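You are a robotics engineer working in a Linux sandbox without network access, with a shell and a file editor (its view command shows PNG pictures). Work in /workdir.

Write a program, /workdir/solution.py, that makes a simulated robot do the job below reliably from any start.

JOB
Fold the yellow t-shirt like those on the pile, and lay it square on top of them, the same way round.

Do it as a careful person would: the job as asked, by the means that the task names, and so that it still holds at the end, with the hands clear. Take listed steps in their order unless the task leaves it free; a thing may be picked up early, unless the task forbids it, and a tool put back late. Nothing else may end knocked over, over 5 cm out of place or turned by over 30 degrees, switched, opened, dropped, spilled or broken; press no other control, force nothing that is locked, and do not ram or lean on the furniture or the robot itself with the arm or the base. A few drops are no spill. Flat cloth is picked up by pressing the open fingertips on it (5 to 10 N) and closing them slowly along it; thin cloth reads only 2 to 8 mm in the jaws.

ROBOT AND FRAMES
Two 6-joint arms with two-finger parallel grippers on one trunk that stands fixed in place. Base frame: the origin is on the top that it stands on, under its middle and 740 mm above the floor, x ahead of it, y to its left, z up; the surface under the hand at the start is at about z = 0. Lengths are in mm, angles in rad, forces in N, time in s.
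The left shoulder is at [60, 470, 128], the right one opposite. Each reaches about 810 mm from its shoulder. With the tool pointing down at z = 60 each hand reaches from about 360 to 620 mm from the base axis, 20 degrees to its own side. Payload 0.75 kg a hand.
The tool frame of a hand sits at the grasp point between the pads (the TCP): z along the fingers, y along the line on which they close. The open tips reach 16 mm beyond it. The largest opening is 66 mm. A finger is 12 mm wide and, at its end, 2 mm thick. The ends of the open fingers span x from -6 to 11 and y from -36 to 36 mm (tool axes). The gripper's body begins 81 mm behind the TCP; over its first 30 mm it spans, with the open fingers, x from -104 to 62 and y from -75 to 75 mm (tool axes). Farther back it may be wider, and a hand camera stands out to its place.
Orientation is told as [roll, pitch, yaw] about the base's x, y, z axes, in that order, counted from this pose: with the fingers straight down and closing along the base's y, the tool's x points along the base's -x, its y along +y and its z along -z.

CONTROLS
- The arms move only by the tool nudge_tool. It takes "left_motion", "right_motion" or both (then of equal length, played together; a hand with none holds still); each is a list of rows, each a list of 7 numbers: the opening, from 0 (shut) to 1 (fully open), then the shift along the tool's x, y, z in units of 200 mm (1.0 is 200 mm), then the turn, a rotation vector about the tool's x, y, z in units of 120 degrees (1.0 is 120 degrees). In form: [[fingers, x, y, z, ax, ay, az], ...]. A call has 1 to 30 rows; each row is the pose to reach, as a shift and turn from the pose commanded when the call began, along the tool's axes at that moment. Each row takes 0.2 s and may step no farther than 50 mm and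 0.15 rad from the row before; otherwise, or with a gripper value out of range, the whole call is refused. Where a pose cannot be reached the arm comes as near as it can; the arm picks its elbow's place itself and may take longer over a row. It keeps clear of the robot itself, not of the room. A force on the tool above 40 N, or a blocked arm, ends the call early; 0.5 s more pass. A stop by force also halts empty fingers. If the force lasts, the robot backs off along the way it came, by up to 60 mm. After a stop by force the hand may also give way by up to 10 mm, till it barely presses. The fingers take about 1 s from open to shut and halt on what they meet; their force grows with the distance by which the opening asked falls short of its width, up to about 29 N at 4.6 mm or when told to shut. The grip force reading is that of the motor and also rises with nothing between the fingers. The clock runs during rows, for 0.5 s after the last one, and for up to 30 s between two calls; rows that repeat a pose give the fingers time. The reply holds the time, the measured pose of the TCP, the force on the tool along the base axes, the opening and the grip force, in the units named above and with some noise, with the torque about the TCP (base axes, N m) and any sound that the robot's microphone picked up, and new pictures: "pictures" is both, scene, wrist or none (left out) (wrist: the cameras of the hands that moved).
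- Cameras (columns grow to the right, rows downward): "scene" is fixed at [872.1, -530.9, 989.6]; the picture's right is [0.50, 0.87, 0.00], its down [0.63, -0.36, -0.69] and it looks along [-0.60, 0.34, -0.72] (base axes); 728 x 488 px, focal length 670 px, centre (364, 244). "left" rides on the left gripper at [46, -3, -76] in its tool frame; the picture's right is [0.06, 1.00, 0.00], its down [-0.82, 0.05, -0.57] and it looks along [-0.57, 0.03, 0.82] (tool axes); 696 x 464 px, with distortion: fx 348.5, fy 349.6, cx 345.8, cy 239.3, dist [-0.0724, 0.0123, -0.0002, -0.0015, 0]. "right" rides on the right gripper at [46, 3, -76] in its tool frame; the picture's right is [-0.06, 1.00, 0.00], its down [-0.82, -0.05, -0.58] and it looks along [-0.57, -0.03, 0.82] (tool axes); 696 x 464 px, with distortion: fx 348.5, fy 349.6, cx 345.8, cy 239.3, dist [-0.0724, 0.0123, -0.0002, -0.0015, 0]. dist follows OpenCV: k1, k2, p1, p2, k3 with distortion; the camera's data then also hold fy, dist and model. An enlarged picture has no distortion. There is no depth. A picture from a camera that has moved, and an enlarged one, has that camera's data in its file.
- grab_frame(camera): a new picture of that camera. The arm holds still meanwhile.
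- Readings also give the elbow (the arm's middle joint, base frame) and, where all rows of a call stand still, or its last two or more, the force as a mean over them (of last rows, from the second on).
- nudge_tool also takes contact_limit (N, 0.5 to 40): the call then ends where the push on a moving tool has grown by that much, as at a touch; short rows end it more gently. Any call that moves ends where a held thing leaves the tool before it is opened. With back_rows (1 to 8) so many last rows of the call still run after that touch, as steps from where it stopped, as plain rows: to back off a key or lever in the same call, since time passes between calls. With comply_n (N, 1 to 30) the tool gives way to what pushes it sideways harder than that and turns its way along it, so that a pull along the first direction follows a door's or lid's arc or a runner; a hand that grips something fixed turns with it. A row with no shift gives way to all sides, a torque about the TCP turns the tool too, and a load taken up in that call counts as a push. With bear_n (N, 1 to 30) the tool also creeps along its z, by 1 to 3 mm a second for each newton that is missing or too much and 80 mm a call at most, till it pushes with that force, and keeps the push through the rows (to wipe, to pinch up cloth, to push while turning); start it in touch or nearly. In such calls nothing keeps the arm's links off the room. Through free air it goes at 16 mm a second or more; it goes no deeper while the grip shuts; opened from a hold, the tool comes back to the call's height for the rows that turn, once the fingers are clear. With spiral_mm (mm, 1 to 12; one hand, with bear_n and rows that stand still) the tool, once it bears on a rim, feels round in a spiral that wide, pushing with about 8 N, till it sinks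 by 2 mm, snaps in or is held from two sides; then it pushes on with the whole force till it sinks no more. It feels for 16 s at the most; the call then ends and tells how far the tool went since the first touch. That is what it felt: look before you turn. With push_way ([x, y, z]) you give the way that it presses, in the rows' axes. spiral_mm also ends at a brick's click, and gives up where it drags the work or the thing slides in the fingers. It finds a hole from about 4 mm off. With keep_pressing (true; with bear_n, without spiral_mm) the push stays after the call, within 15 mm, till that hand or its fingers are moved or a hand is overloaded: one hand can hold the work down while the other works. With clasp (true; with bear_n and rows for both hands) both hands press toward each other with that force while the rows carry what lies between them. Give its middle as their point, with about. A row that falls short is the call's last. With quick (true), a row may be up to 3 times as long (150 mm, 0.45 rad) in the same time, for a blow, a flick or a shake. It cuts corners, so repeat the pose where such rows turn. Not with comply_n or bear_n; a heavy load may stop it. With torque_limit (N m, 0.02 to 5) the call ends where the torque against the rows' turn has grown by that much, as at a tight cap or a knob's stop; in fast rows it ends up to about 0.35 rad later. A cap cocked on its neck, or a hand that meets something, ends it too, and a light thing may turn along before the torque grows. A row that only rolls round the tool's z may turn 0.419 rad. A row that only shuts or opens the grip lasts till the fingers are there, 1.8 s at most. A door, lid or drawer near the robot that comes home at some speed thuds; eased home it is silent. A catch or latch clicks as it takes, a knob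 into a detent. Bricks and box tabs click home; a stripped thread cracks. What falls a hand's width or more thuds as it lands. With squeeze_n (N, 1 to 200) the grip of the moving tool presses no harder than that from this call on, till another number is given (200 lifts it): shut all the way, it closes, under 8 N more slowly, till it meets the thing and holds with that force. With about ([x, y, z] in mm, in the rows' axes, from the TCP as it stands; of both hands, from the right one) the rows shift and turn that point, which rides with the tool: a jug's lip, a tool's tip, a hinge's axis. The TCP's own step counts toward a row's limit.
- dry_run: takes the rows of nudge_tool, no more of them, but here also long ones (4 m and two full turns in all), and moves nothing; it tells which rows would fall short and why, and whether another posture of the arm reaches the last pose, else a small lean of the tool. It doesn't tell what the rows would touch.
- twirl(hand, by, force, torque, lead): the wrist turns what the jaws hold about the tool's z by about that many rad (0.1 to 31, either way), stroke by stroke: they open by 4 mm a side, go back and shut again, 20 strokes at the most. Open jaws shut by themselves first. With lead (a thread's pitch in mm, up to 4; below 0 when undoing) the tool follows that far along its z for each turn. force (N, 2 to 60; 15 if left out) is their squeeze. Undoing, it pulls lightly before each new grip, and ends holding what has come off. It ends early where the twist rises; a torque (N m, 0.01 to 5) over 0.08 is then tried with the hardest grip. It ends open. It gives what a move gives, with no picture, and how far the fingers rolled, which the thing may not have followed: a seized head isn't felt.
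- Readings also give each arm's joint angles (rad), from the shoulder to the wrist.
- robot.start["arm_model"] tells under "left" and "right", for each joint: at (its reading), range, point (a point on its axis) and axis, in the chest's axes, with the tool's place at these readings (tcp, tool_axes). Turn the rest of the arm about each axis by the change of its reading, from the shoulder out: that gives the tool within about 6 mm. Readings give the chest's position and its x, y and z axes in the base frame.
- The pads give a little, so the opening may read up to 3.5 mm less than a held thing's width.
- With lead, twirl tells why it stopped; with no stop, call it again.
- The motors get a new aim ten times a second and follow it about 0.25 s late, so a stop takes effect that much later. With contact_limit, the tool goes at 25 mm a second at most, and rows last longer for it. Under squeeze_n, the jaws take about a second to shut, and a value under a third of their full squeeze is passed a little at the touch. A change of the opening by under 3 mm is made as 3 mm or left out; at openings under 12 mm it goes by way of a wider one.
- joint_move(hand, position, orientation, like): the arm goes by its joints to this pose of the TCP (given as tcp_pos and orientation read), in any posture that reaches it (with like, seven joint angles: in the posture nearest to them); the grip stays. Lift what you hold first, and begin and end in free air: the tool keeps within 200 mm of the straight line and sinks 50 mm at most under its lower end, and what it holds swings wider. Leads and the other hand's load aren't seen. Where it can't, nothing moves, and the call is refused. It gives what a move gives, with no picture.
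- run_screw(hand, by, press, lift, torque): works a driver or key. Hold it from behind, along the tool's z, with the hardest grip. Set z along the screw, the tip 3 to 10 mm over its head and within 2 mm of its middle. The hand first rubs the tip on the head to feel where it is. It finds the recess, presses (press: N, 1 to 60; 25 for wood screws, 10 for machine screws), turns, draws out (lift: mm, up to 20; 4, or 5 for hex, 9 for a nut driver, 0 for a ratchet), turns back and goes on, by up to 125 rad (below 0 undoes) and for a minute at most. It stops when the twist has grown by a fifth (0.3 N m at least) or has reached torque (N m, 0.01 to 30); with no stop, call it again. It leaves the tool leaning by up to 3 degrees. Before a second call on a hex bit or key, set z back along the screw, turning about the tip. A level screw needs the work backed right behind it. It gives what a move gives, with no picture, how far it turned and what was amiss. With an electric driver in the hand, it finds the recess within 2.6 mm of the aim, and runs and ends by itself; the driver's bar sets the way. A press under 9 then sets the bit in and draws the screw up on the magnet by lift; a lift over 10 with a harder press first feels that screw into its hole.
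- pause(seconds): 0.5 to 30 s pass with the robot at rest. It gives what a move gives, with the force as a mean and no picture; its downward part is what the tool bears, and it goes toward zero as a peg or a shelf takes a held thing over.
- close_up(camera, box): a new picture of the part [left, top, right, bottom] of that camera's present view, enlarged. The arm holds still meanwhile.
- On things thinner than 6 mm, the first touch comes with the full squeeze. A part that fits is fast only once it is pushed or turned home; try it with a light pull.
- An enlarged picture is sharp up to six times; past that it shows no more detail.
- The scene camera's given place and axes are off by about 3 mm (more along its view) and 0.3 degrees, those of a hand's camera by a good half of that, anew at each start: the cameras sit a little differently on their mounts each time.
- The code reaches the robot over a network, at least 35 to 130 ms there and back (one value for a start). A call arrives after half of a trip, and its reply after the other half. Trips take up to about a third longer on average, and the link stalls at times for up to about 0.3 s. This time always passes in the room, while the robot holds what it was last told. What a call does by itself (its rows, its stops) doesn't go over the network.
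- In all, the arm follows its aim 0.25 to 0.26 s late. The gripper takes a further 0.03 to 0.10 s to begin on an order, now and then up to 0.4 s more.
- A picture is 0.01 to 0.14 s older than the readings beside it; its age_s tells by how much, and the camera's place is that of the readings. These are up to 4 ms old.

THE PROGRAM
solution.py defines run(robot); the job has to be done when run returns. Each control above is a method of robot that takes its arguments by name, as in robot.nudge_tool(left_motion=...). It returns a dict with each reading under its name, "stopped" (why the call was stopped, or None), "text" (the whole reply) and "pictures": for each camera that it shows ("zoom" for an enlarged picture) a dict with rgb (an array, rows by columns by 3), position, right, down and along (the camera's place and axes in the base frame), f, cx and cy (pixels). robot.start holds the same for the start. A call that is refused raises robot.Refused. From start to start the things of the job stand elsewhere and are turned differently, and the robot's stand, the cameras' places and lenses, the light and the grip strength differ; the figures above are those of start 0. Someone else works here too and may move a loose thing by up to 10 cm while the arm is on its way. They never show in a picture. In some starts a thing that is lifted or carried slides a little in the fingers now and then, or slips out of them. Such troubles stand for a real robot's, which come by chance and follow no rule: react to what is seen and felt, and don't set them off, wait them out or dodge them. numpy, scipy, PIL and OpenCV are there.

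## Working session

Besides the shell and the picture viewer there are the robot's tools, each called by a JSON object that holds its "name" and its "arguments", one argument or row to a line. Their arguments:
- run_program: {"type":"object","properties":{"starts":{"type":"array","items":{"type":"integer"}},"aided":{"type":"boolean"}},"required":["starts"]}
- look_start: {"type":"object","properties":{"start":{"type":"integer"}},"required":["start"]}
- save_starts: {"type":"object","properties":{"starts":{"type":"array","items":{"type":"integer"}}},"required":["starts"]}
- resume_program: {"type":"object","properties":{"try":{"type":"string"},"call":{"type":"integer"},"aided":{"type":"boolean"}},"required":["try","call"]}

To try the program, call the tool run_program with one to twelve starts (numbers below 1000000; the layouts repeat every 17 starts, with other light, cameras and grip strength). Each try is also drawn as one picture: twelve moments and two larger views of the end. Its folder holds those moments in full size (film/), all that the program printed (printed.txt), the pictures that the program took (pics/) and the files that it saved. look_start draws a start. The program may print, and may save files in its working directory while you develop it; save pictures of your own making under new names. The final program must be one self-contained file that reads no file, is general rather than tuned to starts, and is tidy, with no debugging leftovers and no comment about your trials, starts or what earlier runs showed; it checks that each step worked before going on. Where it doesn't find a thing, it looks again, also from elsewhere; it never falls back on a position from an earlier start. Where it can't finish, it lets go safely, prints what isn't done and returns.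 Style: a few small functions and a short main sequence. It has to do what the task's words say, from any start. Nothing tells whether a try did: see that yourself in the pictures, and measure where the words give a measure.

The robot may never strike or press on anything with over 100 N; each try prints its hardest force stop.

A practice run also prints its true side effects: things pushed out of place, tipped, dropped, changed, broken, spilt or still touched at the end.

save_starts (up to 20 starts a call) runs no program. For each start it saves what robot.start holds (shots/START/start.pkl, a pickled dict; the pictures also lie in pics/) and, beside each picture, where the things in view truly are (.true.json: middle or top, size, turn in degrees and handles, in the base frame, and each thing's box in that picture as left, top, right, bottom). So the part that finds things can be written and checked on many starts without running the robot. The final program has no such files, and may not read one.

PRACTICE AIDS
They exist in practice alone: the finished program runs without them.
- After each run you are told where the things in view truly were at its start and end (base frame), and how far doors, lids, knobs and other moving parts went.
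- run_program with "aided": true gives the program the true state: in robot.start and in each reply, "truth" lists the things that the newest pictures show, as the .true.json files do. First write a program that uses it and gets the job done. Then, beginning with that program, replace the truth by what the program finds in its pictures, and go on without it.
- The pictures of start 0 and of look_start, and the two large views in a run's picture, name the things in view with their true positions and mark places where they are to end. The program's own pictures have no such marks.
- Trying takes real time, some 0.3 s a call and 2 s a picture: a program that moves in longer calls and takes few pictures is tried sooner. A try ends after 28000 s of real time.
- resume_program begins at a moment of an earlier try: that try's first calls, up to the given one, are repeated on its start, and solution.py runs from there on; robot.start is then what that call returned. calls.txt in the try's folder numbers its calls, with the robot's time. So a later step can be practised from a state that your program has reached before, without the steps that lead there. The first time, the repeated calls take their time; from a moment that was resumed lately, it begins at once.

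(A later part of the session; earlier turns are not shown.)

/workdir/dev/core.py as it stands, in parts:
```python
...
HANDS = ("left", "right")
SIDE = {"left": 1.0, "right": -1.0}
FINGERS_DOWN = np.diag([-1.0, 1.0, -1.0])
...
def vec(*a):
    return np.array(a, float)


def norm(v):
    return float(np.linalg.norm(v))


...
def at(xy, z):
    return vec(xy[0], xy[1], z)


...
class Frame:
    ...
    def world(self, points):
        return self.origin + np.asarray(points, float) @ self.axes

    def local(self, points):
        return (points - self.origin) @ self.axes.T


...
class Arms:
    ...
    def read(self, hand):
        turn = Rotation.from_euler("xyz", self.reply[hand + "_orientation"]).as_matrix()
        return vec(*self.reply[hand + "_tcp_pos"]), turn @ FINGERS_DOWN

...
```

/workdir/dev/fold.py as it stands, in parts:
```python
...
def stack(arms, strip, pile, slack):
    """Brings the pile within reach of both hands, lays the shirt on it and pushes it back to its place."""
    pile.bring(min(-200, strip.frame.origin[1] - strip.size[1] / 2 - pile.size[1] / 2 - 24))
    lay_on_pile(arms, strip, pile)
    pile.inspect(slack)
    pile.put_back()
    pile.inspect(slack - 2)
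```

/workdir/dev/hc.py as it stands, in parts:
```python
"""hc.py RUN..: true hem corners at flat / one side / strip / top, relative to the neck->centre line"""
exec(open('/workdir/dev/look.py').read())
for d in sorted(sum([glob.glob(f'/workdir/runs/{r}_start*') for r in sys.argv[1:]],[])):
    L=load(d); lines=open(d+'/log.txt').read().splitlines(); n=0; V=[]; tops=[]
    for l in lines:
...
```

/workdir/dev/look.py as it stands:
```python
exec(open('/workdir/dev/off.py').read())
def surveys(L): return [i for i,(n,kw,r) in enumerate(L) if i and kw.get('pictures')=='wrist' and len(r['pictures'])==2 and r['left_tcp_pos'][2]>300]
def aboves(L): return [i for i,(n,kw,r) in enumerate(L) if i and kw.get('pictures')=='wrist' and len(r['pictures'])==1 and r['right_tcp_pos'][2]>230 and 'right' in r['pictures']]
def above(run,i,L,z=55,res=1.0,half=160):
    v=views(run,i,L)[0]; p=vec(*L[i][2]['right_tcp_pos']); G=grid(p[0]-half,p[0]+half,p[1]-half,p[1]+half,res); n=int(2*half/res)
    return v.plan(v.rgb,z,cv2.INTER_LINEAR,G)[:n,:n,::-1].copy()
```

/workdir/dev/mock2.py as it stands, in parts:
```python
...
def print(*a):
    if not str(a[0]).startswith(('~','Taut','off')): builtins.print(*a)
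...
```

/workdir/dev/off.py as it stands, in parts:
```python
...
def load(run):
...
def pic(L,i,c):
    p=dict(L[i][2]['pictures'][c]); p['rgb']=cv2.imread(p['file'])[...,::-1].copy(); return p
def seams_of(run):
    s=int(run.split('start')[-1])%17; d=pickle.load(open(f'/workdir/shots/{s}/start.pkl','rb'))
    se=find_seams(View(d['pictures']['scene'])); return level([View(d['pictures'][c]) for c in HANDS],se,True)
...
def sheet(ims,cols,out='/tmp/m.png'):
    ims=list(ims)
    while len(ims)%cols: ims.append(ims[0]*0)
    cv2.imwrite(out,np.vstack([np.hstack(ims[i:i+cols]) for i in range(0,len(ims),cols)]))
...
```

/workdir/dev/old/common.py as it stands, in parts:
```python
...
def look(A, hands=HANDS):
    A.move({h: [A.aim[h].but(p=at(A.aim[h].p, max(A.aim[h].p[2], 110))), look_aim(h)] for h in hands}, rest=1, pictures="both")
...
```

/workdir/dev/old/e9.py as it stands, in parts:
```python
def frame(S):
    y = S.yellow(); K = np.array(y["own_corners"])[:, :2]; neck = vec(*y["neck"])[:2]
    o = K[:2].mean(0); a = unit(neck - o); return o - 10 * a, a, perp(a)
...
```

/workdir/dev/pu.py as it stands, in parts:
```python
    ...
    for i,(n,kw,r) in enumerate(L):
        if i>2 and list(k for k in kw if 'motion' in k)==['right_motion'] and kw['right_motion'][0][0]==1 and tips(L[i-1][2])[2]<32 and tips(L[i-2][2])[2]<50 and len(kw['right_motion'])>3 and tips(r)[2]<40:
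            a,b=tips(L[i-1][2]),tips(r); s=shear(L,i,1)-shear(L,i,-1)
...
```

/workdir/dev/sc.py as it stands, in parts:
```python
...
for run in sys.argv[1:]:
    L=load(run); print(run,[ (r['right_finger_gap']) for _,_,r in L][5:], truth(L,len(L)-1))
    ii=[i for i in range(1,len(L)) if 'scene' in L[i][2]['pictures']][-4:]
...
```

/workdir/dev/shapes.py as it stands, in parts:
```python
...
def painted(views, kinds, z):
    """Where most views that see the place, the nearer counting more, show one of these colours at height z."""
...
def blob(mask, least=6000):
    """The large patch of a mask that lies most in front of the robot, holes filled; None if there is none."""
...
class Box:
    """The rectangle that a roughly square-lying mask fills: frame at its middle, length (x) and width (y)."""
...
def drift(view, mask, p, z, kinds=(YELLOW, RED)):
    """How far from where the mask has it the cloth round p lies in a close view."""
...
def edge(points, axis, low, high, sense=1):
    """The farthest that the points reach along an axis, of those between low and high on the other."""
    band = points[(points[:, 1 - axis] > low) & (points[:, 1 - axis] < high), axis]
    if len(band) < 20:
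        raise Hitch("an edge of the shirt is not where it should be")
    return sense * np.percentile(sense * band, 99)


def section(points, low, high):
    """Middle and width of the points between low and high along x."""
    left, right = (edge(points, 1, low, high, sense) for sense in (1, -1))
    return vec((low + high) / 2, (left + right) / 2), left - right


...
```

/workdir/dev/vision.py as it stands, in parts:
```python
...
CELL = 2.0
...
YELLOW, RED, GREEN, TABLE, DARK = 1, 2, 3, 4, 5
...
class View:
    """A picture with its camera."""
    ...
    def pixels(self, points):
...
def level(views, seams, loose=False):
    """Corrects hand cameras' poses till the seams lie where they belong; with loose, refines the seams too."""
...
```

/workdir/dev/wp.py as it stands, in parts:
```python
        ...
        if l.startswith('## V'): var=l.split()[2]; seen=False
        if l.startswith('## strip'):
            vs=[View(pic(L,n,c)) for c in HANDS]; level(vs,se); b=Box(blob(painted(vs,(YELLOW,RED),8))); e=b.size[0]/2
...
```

View /tmp/m.png

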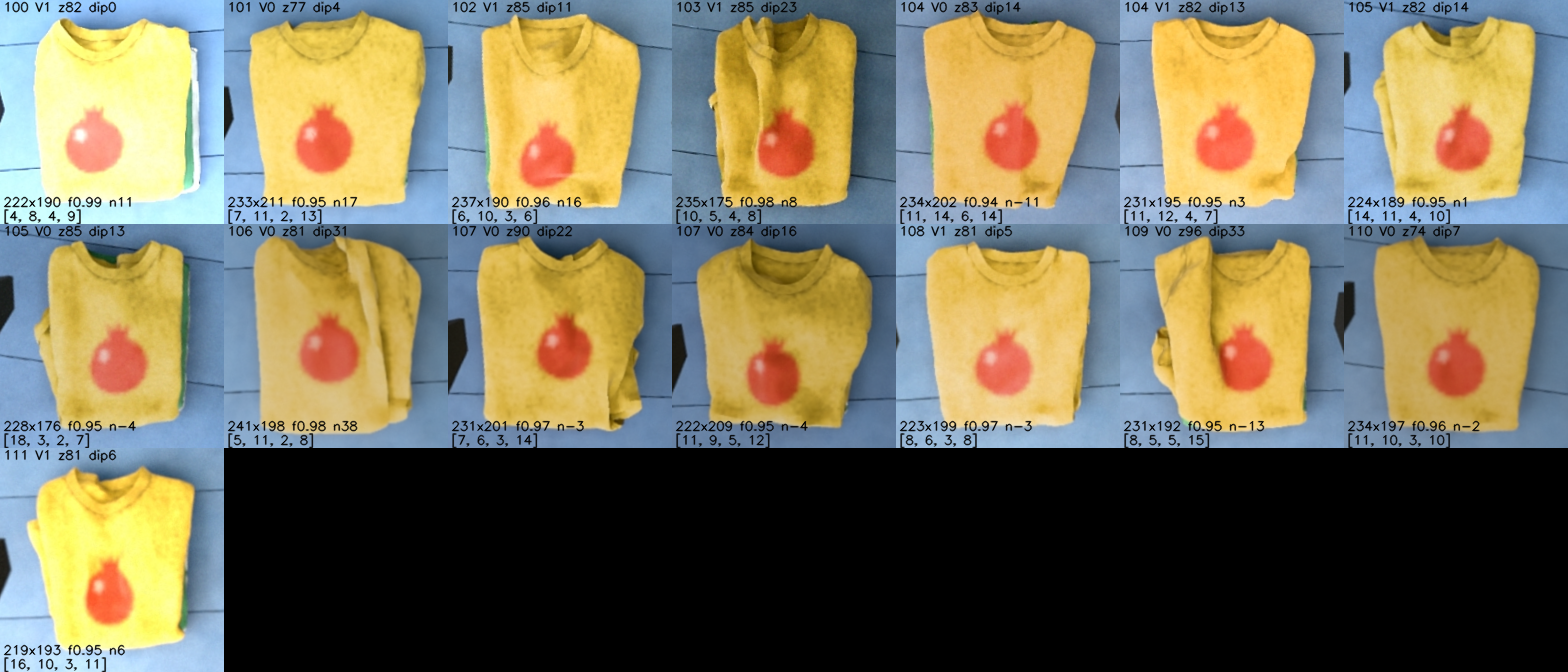

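```bash
cd /workdir; cat > dev/lp.py <<'EOF'
"""lp.py RUN..: the strip pinch and lay of every top"""
exec(open('/workdir/dev/look.py').read())
import re
def tip(r,h):
    ax=Rotation.from_euler('xyz',r[h+'_orientation']).as_matrix()@FINGERS_DOWN; return vec(*r[h+'_tcp_pos'])+16*ax[:,2]
for d in sorted(sum([glob.glob(f'/workdir/runs/{r}_start*') for r in sys.argv[1:]],[])):
    L=load(d); n=0; se=seams_of(d); dr=[]; ap=0
    for l in open(d+'/log.txt'):
        if re.match(r'\d+ ',l): n=int(l.split()[0])
        if l.startswith('## V'): var=l.split()[2]; seen=False
        if l.startswith('## ~apart'): ap=float(l.split()[2])
        if l.startswith('## strip'): ns=n; dr=[]
        if l.startswith('## ~drift'): dr.append([float(x) for x in re.findall(r'-?\d+\.\d*',l)])
        if l.startswith('## top') and not seen: seen=True; nt=n; top=l.strip()[7:]
        elif l.startswith('## off') and nt:
            V=[View(pic(L,ns,c)) for c in HANDS]; level(V,se)
            for h,v in zip(HANDS,V): v.place[1]-=SIDE[h]*ap/2
            b=Box(blob(painted(V,(YELLOW,RED),8))); e=b.size[0]/2; w=[section(b.points,x-15,x+15)[1] for x in (25-e,-20,e-55)]
            c=[i for i in range(ns,nt) if 'left_motion' in L[i][1] and 'right_motion' in L[i][1] and L[i][1]['left_motion'][0][0]==0]
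            sp=[norm(tip(L[i][2],'left')-tip(L[i][2],'right')) for i in c]; g=[(L[c[k]][2]['left_finger_gap'],L[c[k]][2]['right_finger_gap']) for k in (1,)][0]
            print(d[-3:],'V'+var,'ap%3d'%ap,'w',np.round(w),'y%3.0f'%b.frame.origin[1],'pile',[x[1] for x in dr[:2]],'pinch',[x[1] for x in dr[2:4]],'span',np.round(sp),'gap',g,re.sub(r'\[.*?\] ','',top,1)[:46],l.split()[-1]); nt=0
EOF
python3 dev/lp.py 054 > /tmp/a.txt & python3 dev/lp.py 051 > /tmp/b.txt; wait; cat /tmp/a.txt /tmp/b.txt | sed 's/\.0//g; s/\. / /g'
```

```text
100 V1 ap  0 w [146 176 172.] y-12 pile [6, 8] pinch [0, 0] span [79 81 85 86.] gap (6.7, 6.2) [220 188.] -07 0.99 [5, 9, 2, 10] n11 c00
101 V0 ap -8 w [173 182 197.] y-11 pile [0, -2] pinch [0, 0] span [ 89  88 102 101.] gap (6.2, 6.2) [232 210.] -02 0.95 [7, 11, 3, 13] n16 c04
102 V1 ap  8 w [170 181 192.] y 13 pile [-2, 2] pinch [0, 0] span [86 80 95 89.] gap (4.8, 3.6) [237 190.] 0.12 0.96 [6, 10, 3, 6] n16 c0.10
103 V1 ap  0 w [174 158 176.] y  1 pile [-2, -2] pinch [0, 0] span [66 66 77 75.] gap (6.5, 4.6) [231 173.] 0.16 0.99 [9, 7, 2, 9] n6 c0.21
104 V0 ap -4 w [157 163 165.] y 18 pile [-2, -2] pinch [0, 0] span [67 72 85 78.] gap (6.2, 6.7) [232 200.] 09 0.94 [10, 14, 5, 14] n-2 c0.13
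104 V1 ap  0 w [150 168 185.] y 21 pile [4, 0] pinch [0, 0] span [78 85 92 89.] gap (6.1, 4.8) [228 193.] -02 0.95 [9, 12, 5, 6] n1 c0.12
105 V1 ap -8 w [174 172 173.] y  6 pile [0, 4] pinch [0, 0] span [74 70 81 79.] gap (6, 6.2) [226 191.] 0.16 0.95 [13, 10, 3, 10] n1 c0.13
105 V0 ap -6 w [161 158 159.] y -5 pile [0, 4] pinch [0, 0] span [57 58 68 65.] gap (6.2, 6.2) [229 177.] 0.14 0.95 [18, 3, 2, 9] n-4 c0.12
106 V0 ap -6 w [220 189 193.] y-35 pile [2, -2] pinch [0, 0] span [ 91 109 112 107.] gap (4.9, 4.9) [242 200.] -05 0.98 [6, 13, 2, 8] n38 c0.31
107 V0 ap-12 w [145 185 208.] y-13 pile [-2, 0] pinch [0, 0] span [89 86 97 95.] gap (6, 6.4) [231 200.] 0 0.98 [8, 4, 4, 12] n0 c0.21
107 V0 ap-10 w [170 168 188.] y-29 pile [2, 0] pinch [0, 0] span [75 77 90 88.] gap (3.5, 6) [221 208.] -02 0.95 [9, 8, 8, 15] n-7 c0.15
108 V1 ap -2 w [176 162 181.] y -4 pile [2, -6] pinch [0, 0] span [65 74 84 84.] gap (6.7, 6) [224 199.] -07 0.97 [9, 6, 3, 9] n-3 c05
109 V0 ap 14 w [157 164 164.] y 12 pile [0, 6] pinch [0, 0] span [60 64 72 71.] gap (3.6, 5) [230 190.] -03 0.96 [7, 4, 5, 13] n-12 c0.32
110 V0 ap-10 w [154 175 185.] y 36 pile [0, 2] pinch [0, 0] span [74 74 87 84.] gap (5.8, 5.3) [236 198.] 0.14 0.96 [11, 11, 2, 10] n-2 c07
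111 V1 ap-14 w [190 179 198.] y  7 pile [-4, 0] pinch [0, 0] span [77 74 88 85.] gap (7.2, 6.6) [225 197.] -03 0.95 [16, 11, 3, 11] n6 c06
900 V0 ap  0 w [182 170 168.] y  4 pile [-2, -2] pinch [0, 0] span [76 74 87 83.] gap (5.1, 6.3) [232 191.] 0.16 0.97 [8, 7, 5, 13] n-4 c09
901 V1 ap  0 w [158 166 172.] y  0 pile [-2, 2] pinch [0, 0] span [67 68 75 76.] gap (5.7, 6.5) [226 172.] 0.16 0.98 [4, 4, 2, 9] ninf c0.13
903 V0 ap  0 w [181 175 188.] y  9 pile [0, -6] pinch [0, 0] span [81 83 96 95.] gap (6.5, 6.8) [226 212.] 05 0.95 [14, 9, 3, 10] n-1 c03
903 V1 ap  0 w [179 184 185.] y-19 pile [0, -4] pinch [0, 0] span [ 90  87 104 103.] gap (4, 7.2) [231 201.] -07 0.97 [11, 14, 2, 10] n10 c0.17
904 V1 ap  0 w [182 172 169.] y 19 pile [2, -4] pinch [0, 0] span [75 83 92 92.] gap (7, 5.3) [236 208.] -03 0.93 [26, 6, 5, 13] n-28 c0.35
904 V1 ap  0 w [178 174 187.] y 43 pile [2, -4] pinch [0, 0] span [76 83 96 95.] gap (6.1, 7) [231 212.] 05 0.96 [10, 12, 5, 15] n-13 c05
905 V0 ap  0 w [195 183 165.] y -8 pile [0, 6] pinch [0, 0] span [78 78 88 86.] gap (6.6, 4.9) [231 177.] 0 0.98 [4, 8, 2, 6] n-9 c0.11
906 V1 ap  0 w [184 178 183.] y  2 pile [0, -2] pinch [0, 0] span [79 82 97 96.] gap (6.4, 6.7) [228 202.] 02 0.97 [6, 7, 4, 7] n14 c07
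907 V0 ap  0 w [190 195 185.] y-23 pile [2, 2] pinch [0, 0] span [ 92  95 106 104.] gap (3.6, 7.2) [229 208.] -09 0.99 [7, 5, 3, 14] n-9 c0.17
908 V1 ap  0 w [192 178 182.] y-10 pile [0, -2] pinch [0, 0] span [79 84 94 94.] gap (4.3, 6.2) [238 208.] 07 0.97 [8, 5, 7, 10] n1 c06
909 V0 ap  0 w [190 192 182.] y -5 pile [0, -4] pinch [0, 0] span [ 97 101 112 110.] gap (4.9, 5) [224 198.] -03 0.98 [5, 2, 3, 8] n3 c05
910 V0 ap  0 w [176 163 176.] y 15 pile [0, 0] pinch [0, 0] span [66 72 83 81.] gap (6, 6) [235 185.] 02 0.95 [19, 7, 7, 12] n-9 c0.18
910 V0 ap  0 w [150 164 180.] y -6 pile [0, -2] pinch [0, 0] span [67 74 84 82.] gap (7.4, 6) [228 177.] 02 0.97 [6, 8, 7, 12] n8 c05
911 V0 ap  0 w [189 186 184.] y-42 pile [0, -2] pinch [0, 0] span [ 84  87 101  99.] gap (6.4, 6.4) [226 194.] 09 0.98 [6, 6, 2, 7] n4 c08
911 V1 ap  0 w [199 191 181.] y-14 pile [-4, -2] pinch [0, 0] span [ 90  94 105 101.] gap (6.7, 6.7) [226 218.] -0.12 0.95 [22, 6, 7, 12] n3 c0.11/workdir/dev/lp.py:21: DeprecationWarning: 'count' is passed as positional argument
  print(d[-3:],'V'+var,'ap%3d'%ap,'w',np.round(w),'y%3.0f'%b.frame.origin[1],'pile',[x[1] for x in dr[:2]],'pinch',[x[1] for x in dr[2:4]],'span',np.round(sp),'gap',g,re.sub(r'\[.*?\] ','',top,1)[:46],l.split()[-1]); nt=0
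/workdir/dev/lp.py:21: DeprecationWarning: 'count' is passed as positional argument
  print(d[-3:],'V'+var,'ap%3d'%ap,'w',np.round(w),'y%3.0f'%b.frame.origin[1],'pile',[x[1] for x in dr[:2]],'pinch',[x[1] for x in dr[2:4]],'span',np.round(sp),'gap',g,re.sub(r'\[.*?\] ','',top,1)[:46],l.split()[-1]); nt=0
```

```bash
cd /workdir; cat > dev/sp.py <<'EOF'
"""sp.py RUN..: true inset of the strip pinch, from the hover pictures"""
exec(open('/workdir/dev/look.py').read())
import re
def tip(r,h):
    ax=Rotation.from_euler('xyz',r[h+'_orientation']).as_matrix()@FINGERS_DOWN; return vec(*r[h+'_tcp_pos'])+16*ax[:,2]
ims=[]
for d in sorted(sum([glob.glob(f'/workdir/runs/{r}_start*') for r in sys.argv[1:]],[])):
    L=load(d); n=0; se=seams_of(d); ap=0; nt=0
    for l in open(d+'/log.txt'):
        if re.match(r'\d+ ',l): n=int(l.split()[0])
        if l.startswith('## V'): var=l.split()[2]; seen=False
        if l.startswith('## ~apart'): ap=float(l.split()[2])
        if l.startswith('## strip'): ns=n
        if l.startswith('## top') and not seen: seen=True; nt=n; top=l.strip()[7:]
        elif l.startswith('## off') and nt:
            V=[View(pic(L,ns,c)) for c in HANDS]; level(V,se)
            for h,v in zip(HANDS,V): v.place[1]-=SIDE[h]*ap/2
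            m=blob(painted(V,(YELLOW,RED),8)); b=Box(m)
            hv=[i for i in range(ns+1,nt) if len(L[i][2].get('pictures',{}))==2][-1]
            c=[i for i in range(hv,nt) if 'left_motion' in L[i][1] and 'right_motion' in L[i][1] and L[i][1]['left_motion'][0][0]==0][0]
            out=[]
            for h in HANDS:
                v=View(pic(L,hv,h)); t=tip(L[c][2],h); lt=b.frame.local(t[:2]); e=edge(b.points,1,lt[0]-20,lt[0]+20,SIDE[h]); p=b.frame.world((lt[0],e)); s=[]
                for z in (8,14):
                    near = p + np.stack(np.meshgrid(*[np.arange(-44, 45, CELL)] * 2, indexing="ij"), -1)
                    try: s.append(SIDE[h]*drift(v,m,p,z)[1])
                    except Hitch: s.append(np.nan)
                out.append('%s in%3.0f out%3.0f,%3.0f'%(h[0],SIDE[h]*(e-lt[1]),*s))
                if len(ims)<4: im=v.rgb[...,::-1].copy(); u,w=v.pixels(at(p,8)[None]); cv2.circle(im,(int(u[0]),int(w[0])),6,(0,0,255),2); ims.append(im); print(v.place.round(),p.round(),t.round(),file=sys.stderr)
            print('##',d[-3:],'V'+var,'w%3.0f'%section(b.points,-35,-5)[1],'%3.0f'%section(b.points,140,170)[1],' | '.join(out),re.sub(r'\[.*?\] ','',top,count=1)[:46],l.split()[-1]); nt=0
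if sys.argv[1]=='054': sheet(ims,2)
EOF
rm -f /tmp/m.png; python3 dev/sp.py 054 | grep '^##' > /tmp/a.txt & python3 dev/sp.py 051 2>/dev/null | grep '^##' > /tmp/b.txt; wait; cat /tmp/a.txt /tmp/b.txt | cut -c4-
```

```text
100 V1 w176 172 l in 46 out  0,  0 | r in 51 out -0, -0 [220. 188.] -0.07 0.99 [5, 9, 2, 10] n11 c0.00
101 V0 w182 197 l in 48 out  0,  0 | r in 45 out -0, -0 [232. 210.] -0.02 0.95 [7, 11, 3, 13] n16 c0.04
102 V1 w181 193 l in 47 out  0,  0 | r in 49 out -0, -0 [237. 190.] 0.12 0.96 [6, 10, 3, 6] n16 c0.10
103 V1 w158 177 l in 45 out  0,  0 | r in 47 out -0, -0 [231. 173.] 0.16 0.99 [9, 7, 2, 9] n6 c0.21
104 V0 w163 165 l in 48 out  0,  0 | r in 48 out -0, -0 [232. 200.] 0.09 0.94 [10, 14, 5, 14] n-2 c0.13
104 V1 w168 185 l in 48 out  0,  0 | r in 43 out -0, -0 [228. 193.] -0.02 0.95 [9, 12, 5, 6] n1 c0.12
105 V1 w172 173 l in 48 out  0,  0 | r in 50 out -0, -0 [226. 191.] 0.16 0.95 [13, 10, 3, 10] n1 c0.13
105 V0 w158 160 l in 50 out  0,  0 | r in 51 out -0, -0 [229. 177.] 0.14 0.95 [18, 3, 2, 9] n-4 c0.12
106 V0 w189 191 l in 52 out  0,  0 | r in 47 out -0,  4 [242. 200.] -0.05 0.98 [6, 13, 2, 8] n38 c0.31
107 V0 w185 209 l in 48 out  0,  0 | r in 48 out -0, -0 [231. 200.] 0.0 0.98 [8, 4, 4, 12] n0 c0.21
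107 V0 w168 187 l in 48 out  0,  0 | r in 45 out -0, -0 [221. 208.] -0.02 0.95 [9, 8, 8, 15] n-7 c0.15
108 V1 w162 181 l in 52 out  0,  0 | r in 46 out -0, -0 [224. 199.] -0.07 0.97 [9, 6, 3, 9] n-3 c0.05
109 V0 w164 164 l in 54 out  0,  0 | r in 50 out -0, -0 [230. 190.] -0.03 0.96 [7, 4, 5, 13] n-12 c0.32
110 V0 w175 185 l in 52 out  0,  0 | r in 49 out -0, -0 [236. 198.] 0.14 0.96 [11, 11, 2, 10] n-2 c0.07
111 V1 w179 198 l in 52 out  0,  0 | r in 51 out -0, -0 [225. 197.] -0.03 0.95 [16, 11, 3, 11] n6 c0.06
900 V0 w170 168 l in 49 out  0,  0 | r in 46 out -0, -0 [232. 191.] 0.16 0.97 [8, 7, 5, 13] n-4 c0.09
901 V1 w166 174 l in 48 out  0,  0 | r in 51 out -0, -0 [226. 172.] 0.16 0.98 [4, 4, 2, 9] ninf c0.13
903 V0 w175 188 l in 49 out  0,  0 | r in 45 out -0, -0 [226. 212.] 0.05 0.95 [14, 9, 3, 10] n-1 c0.03
903 V1 w184 184 l in 47 out  0,  0 | r in 46 out -0, -0 [231. 201.] -0.07 0.97 [11, 14, 2, 10] n10 c0.17
904 V1 w172 169 l in 51 out  0,  0 | r in 46 out -0, -0 [236. 208.] -0.03 0.93 [26, 6, 5, 13] n-28 c0.35
904 V1 w174 187 l in 52 out  0,  0 | r in 48 out -0, -0 [231. 212.] 0.05 0.96 [10, 12, 5, 15] n-13 c0.05
905 V0 w183 165 l in 53 out  0,  0 | r in 50 out -0, -0 [231. 177.] 0.0 0.98 [4, 8, 2, 6] n-9 c0.11
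906 V1 w178 183 l in 52 out  0,  0 | r in 47 out -0,  2 [228. 202.] 0.02 0.97 [6, 7, 4, 7] n14 c0.07
907 V0 w195 187 l in 51 out  0,  0 | r in 52 out -0, -0 [229. 208.] -0.09 0.99 [7, 5, 3, 14] n-9 c0.17
908 V1 w178 182 l in 54 out  0,  0 | r in 46 out -0, -0 [238. 208.] 0.07 0.97 [8, 5, 7, 10] n1 c0.06
909 V0 w192 182 l in 48 out  0,  0 | r in 48 out -0, -0 [224. 198.] -0.03 0.98 [5, 2, 3, 8] n3 c0.05
910 V0 w163 179 l in 49 out  0,  0 | r in 48 out -0, -0 [235. 185.] 0.02 0.95 [19, 7, 7, 12] n-9 c0.18
910 V0 w164 180 l in 50 out  0,  0 | r in 48 out -0, -0 [228. 177.] 0.02 0.97 [6, 8, 7, 12] n8 c0.05
911 V0 w186 185 l in 50 out  0,  0 | r in 53 out -0, -0 [226. 194.] 0.09 0.98 [6, 6, 2, 7] n4 c0.08
911 V1 w191 181 l in 50 out  0,  0 | r in 50 out -0, -0 [226. 218.] -0.12 0.95 [22, 6, 7, 12] n3 c0.11[377. 132.  79.] [381.  76.] [382.  30.   7.]
[ 374. -149.   92.] [ 383. -100.] [382. -49.  11.]
[337. 134.  76.] [339.  82.] [337.  34.   7.]
[ 319. -148.   87.] [330. -99.] [332. -54.   7.]
```

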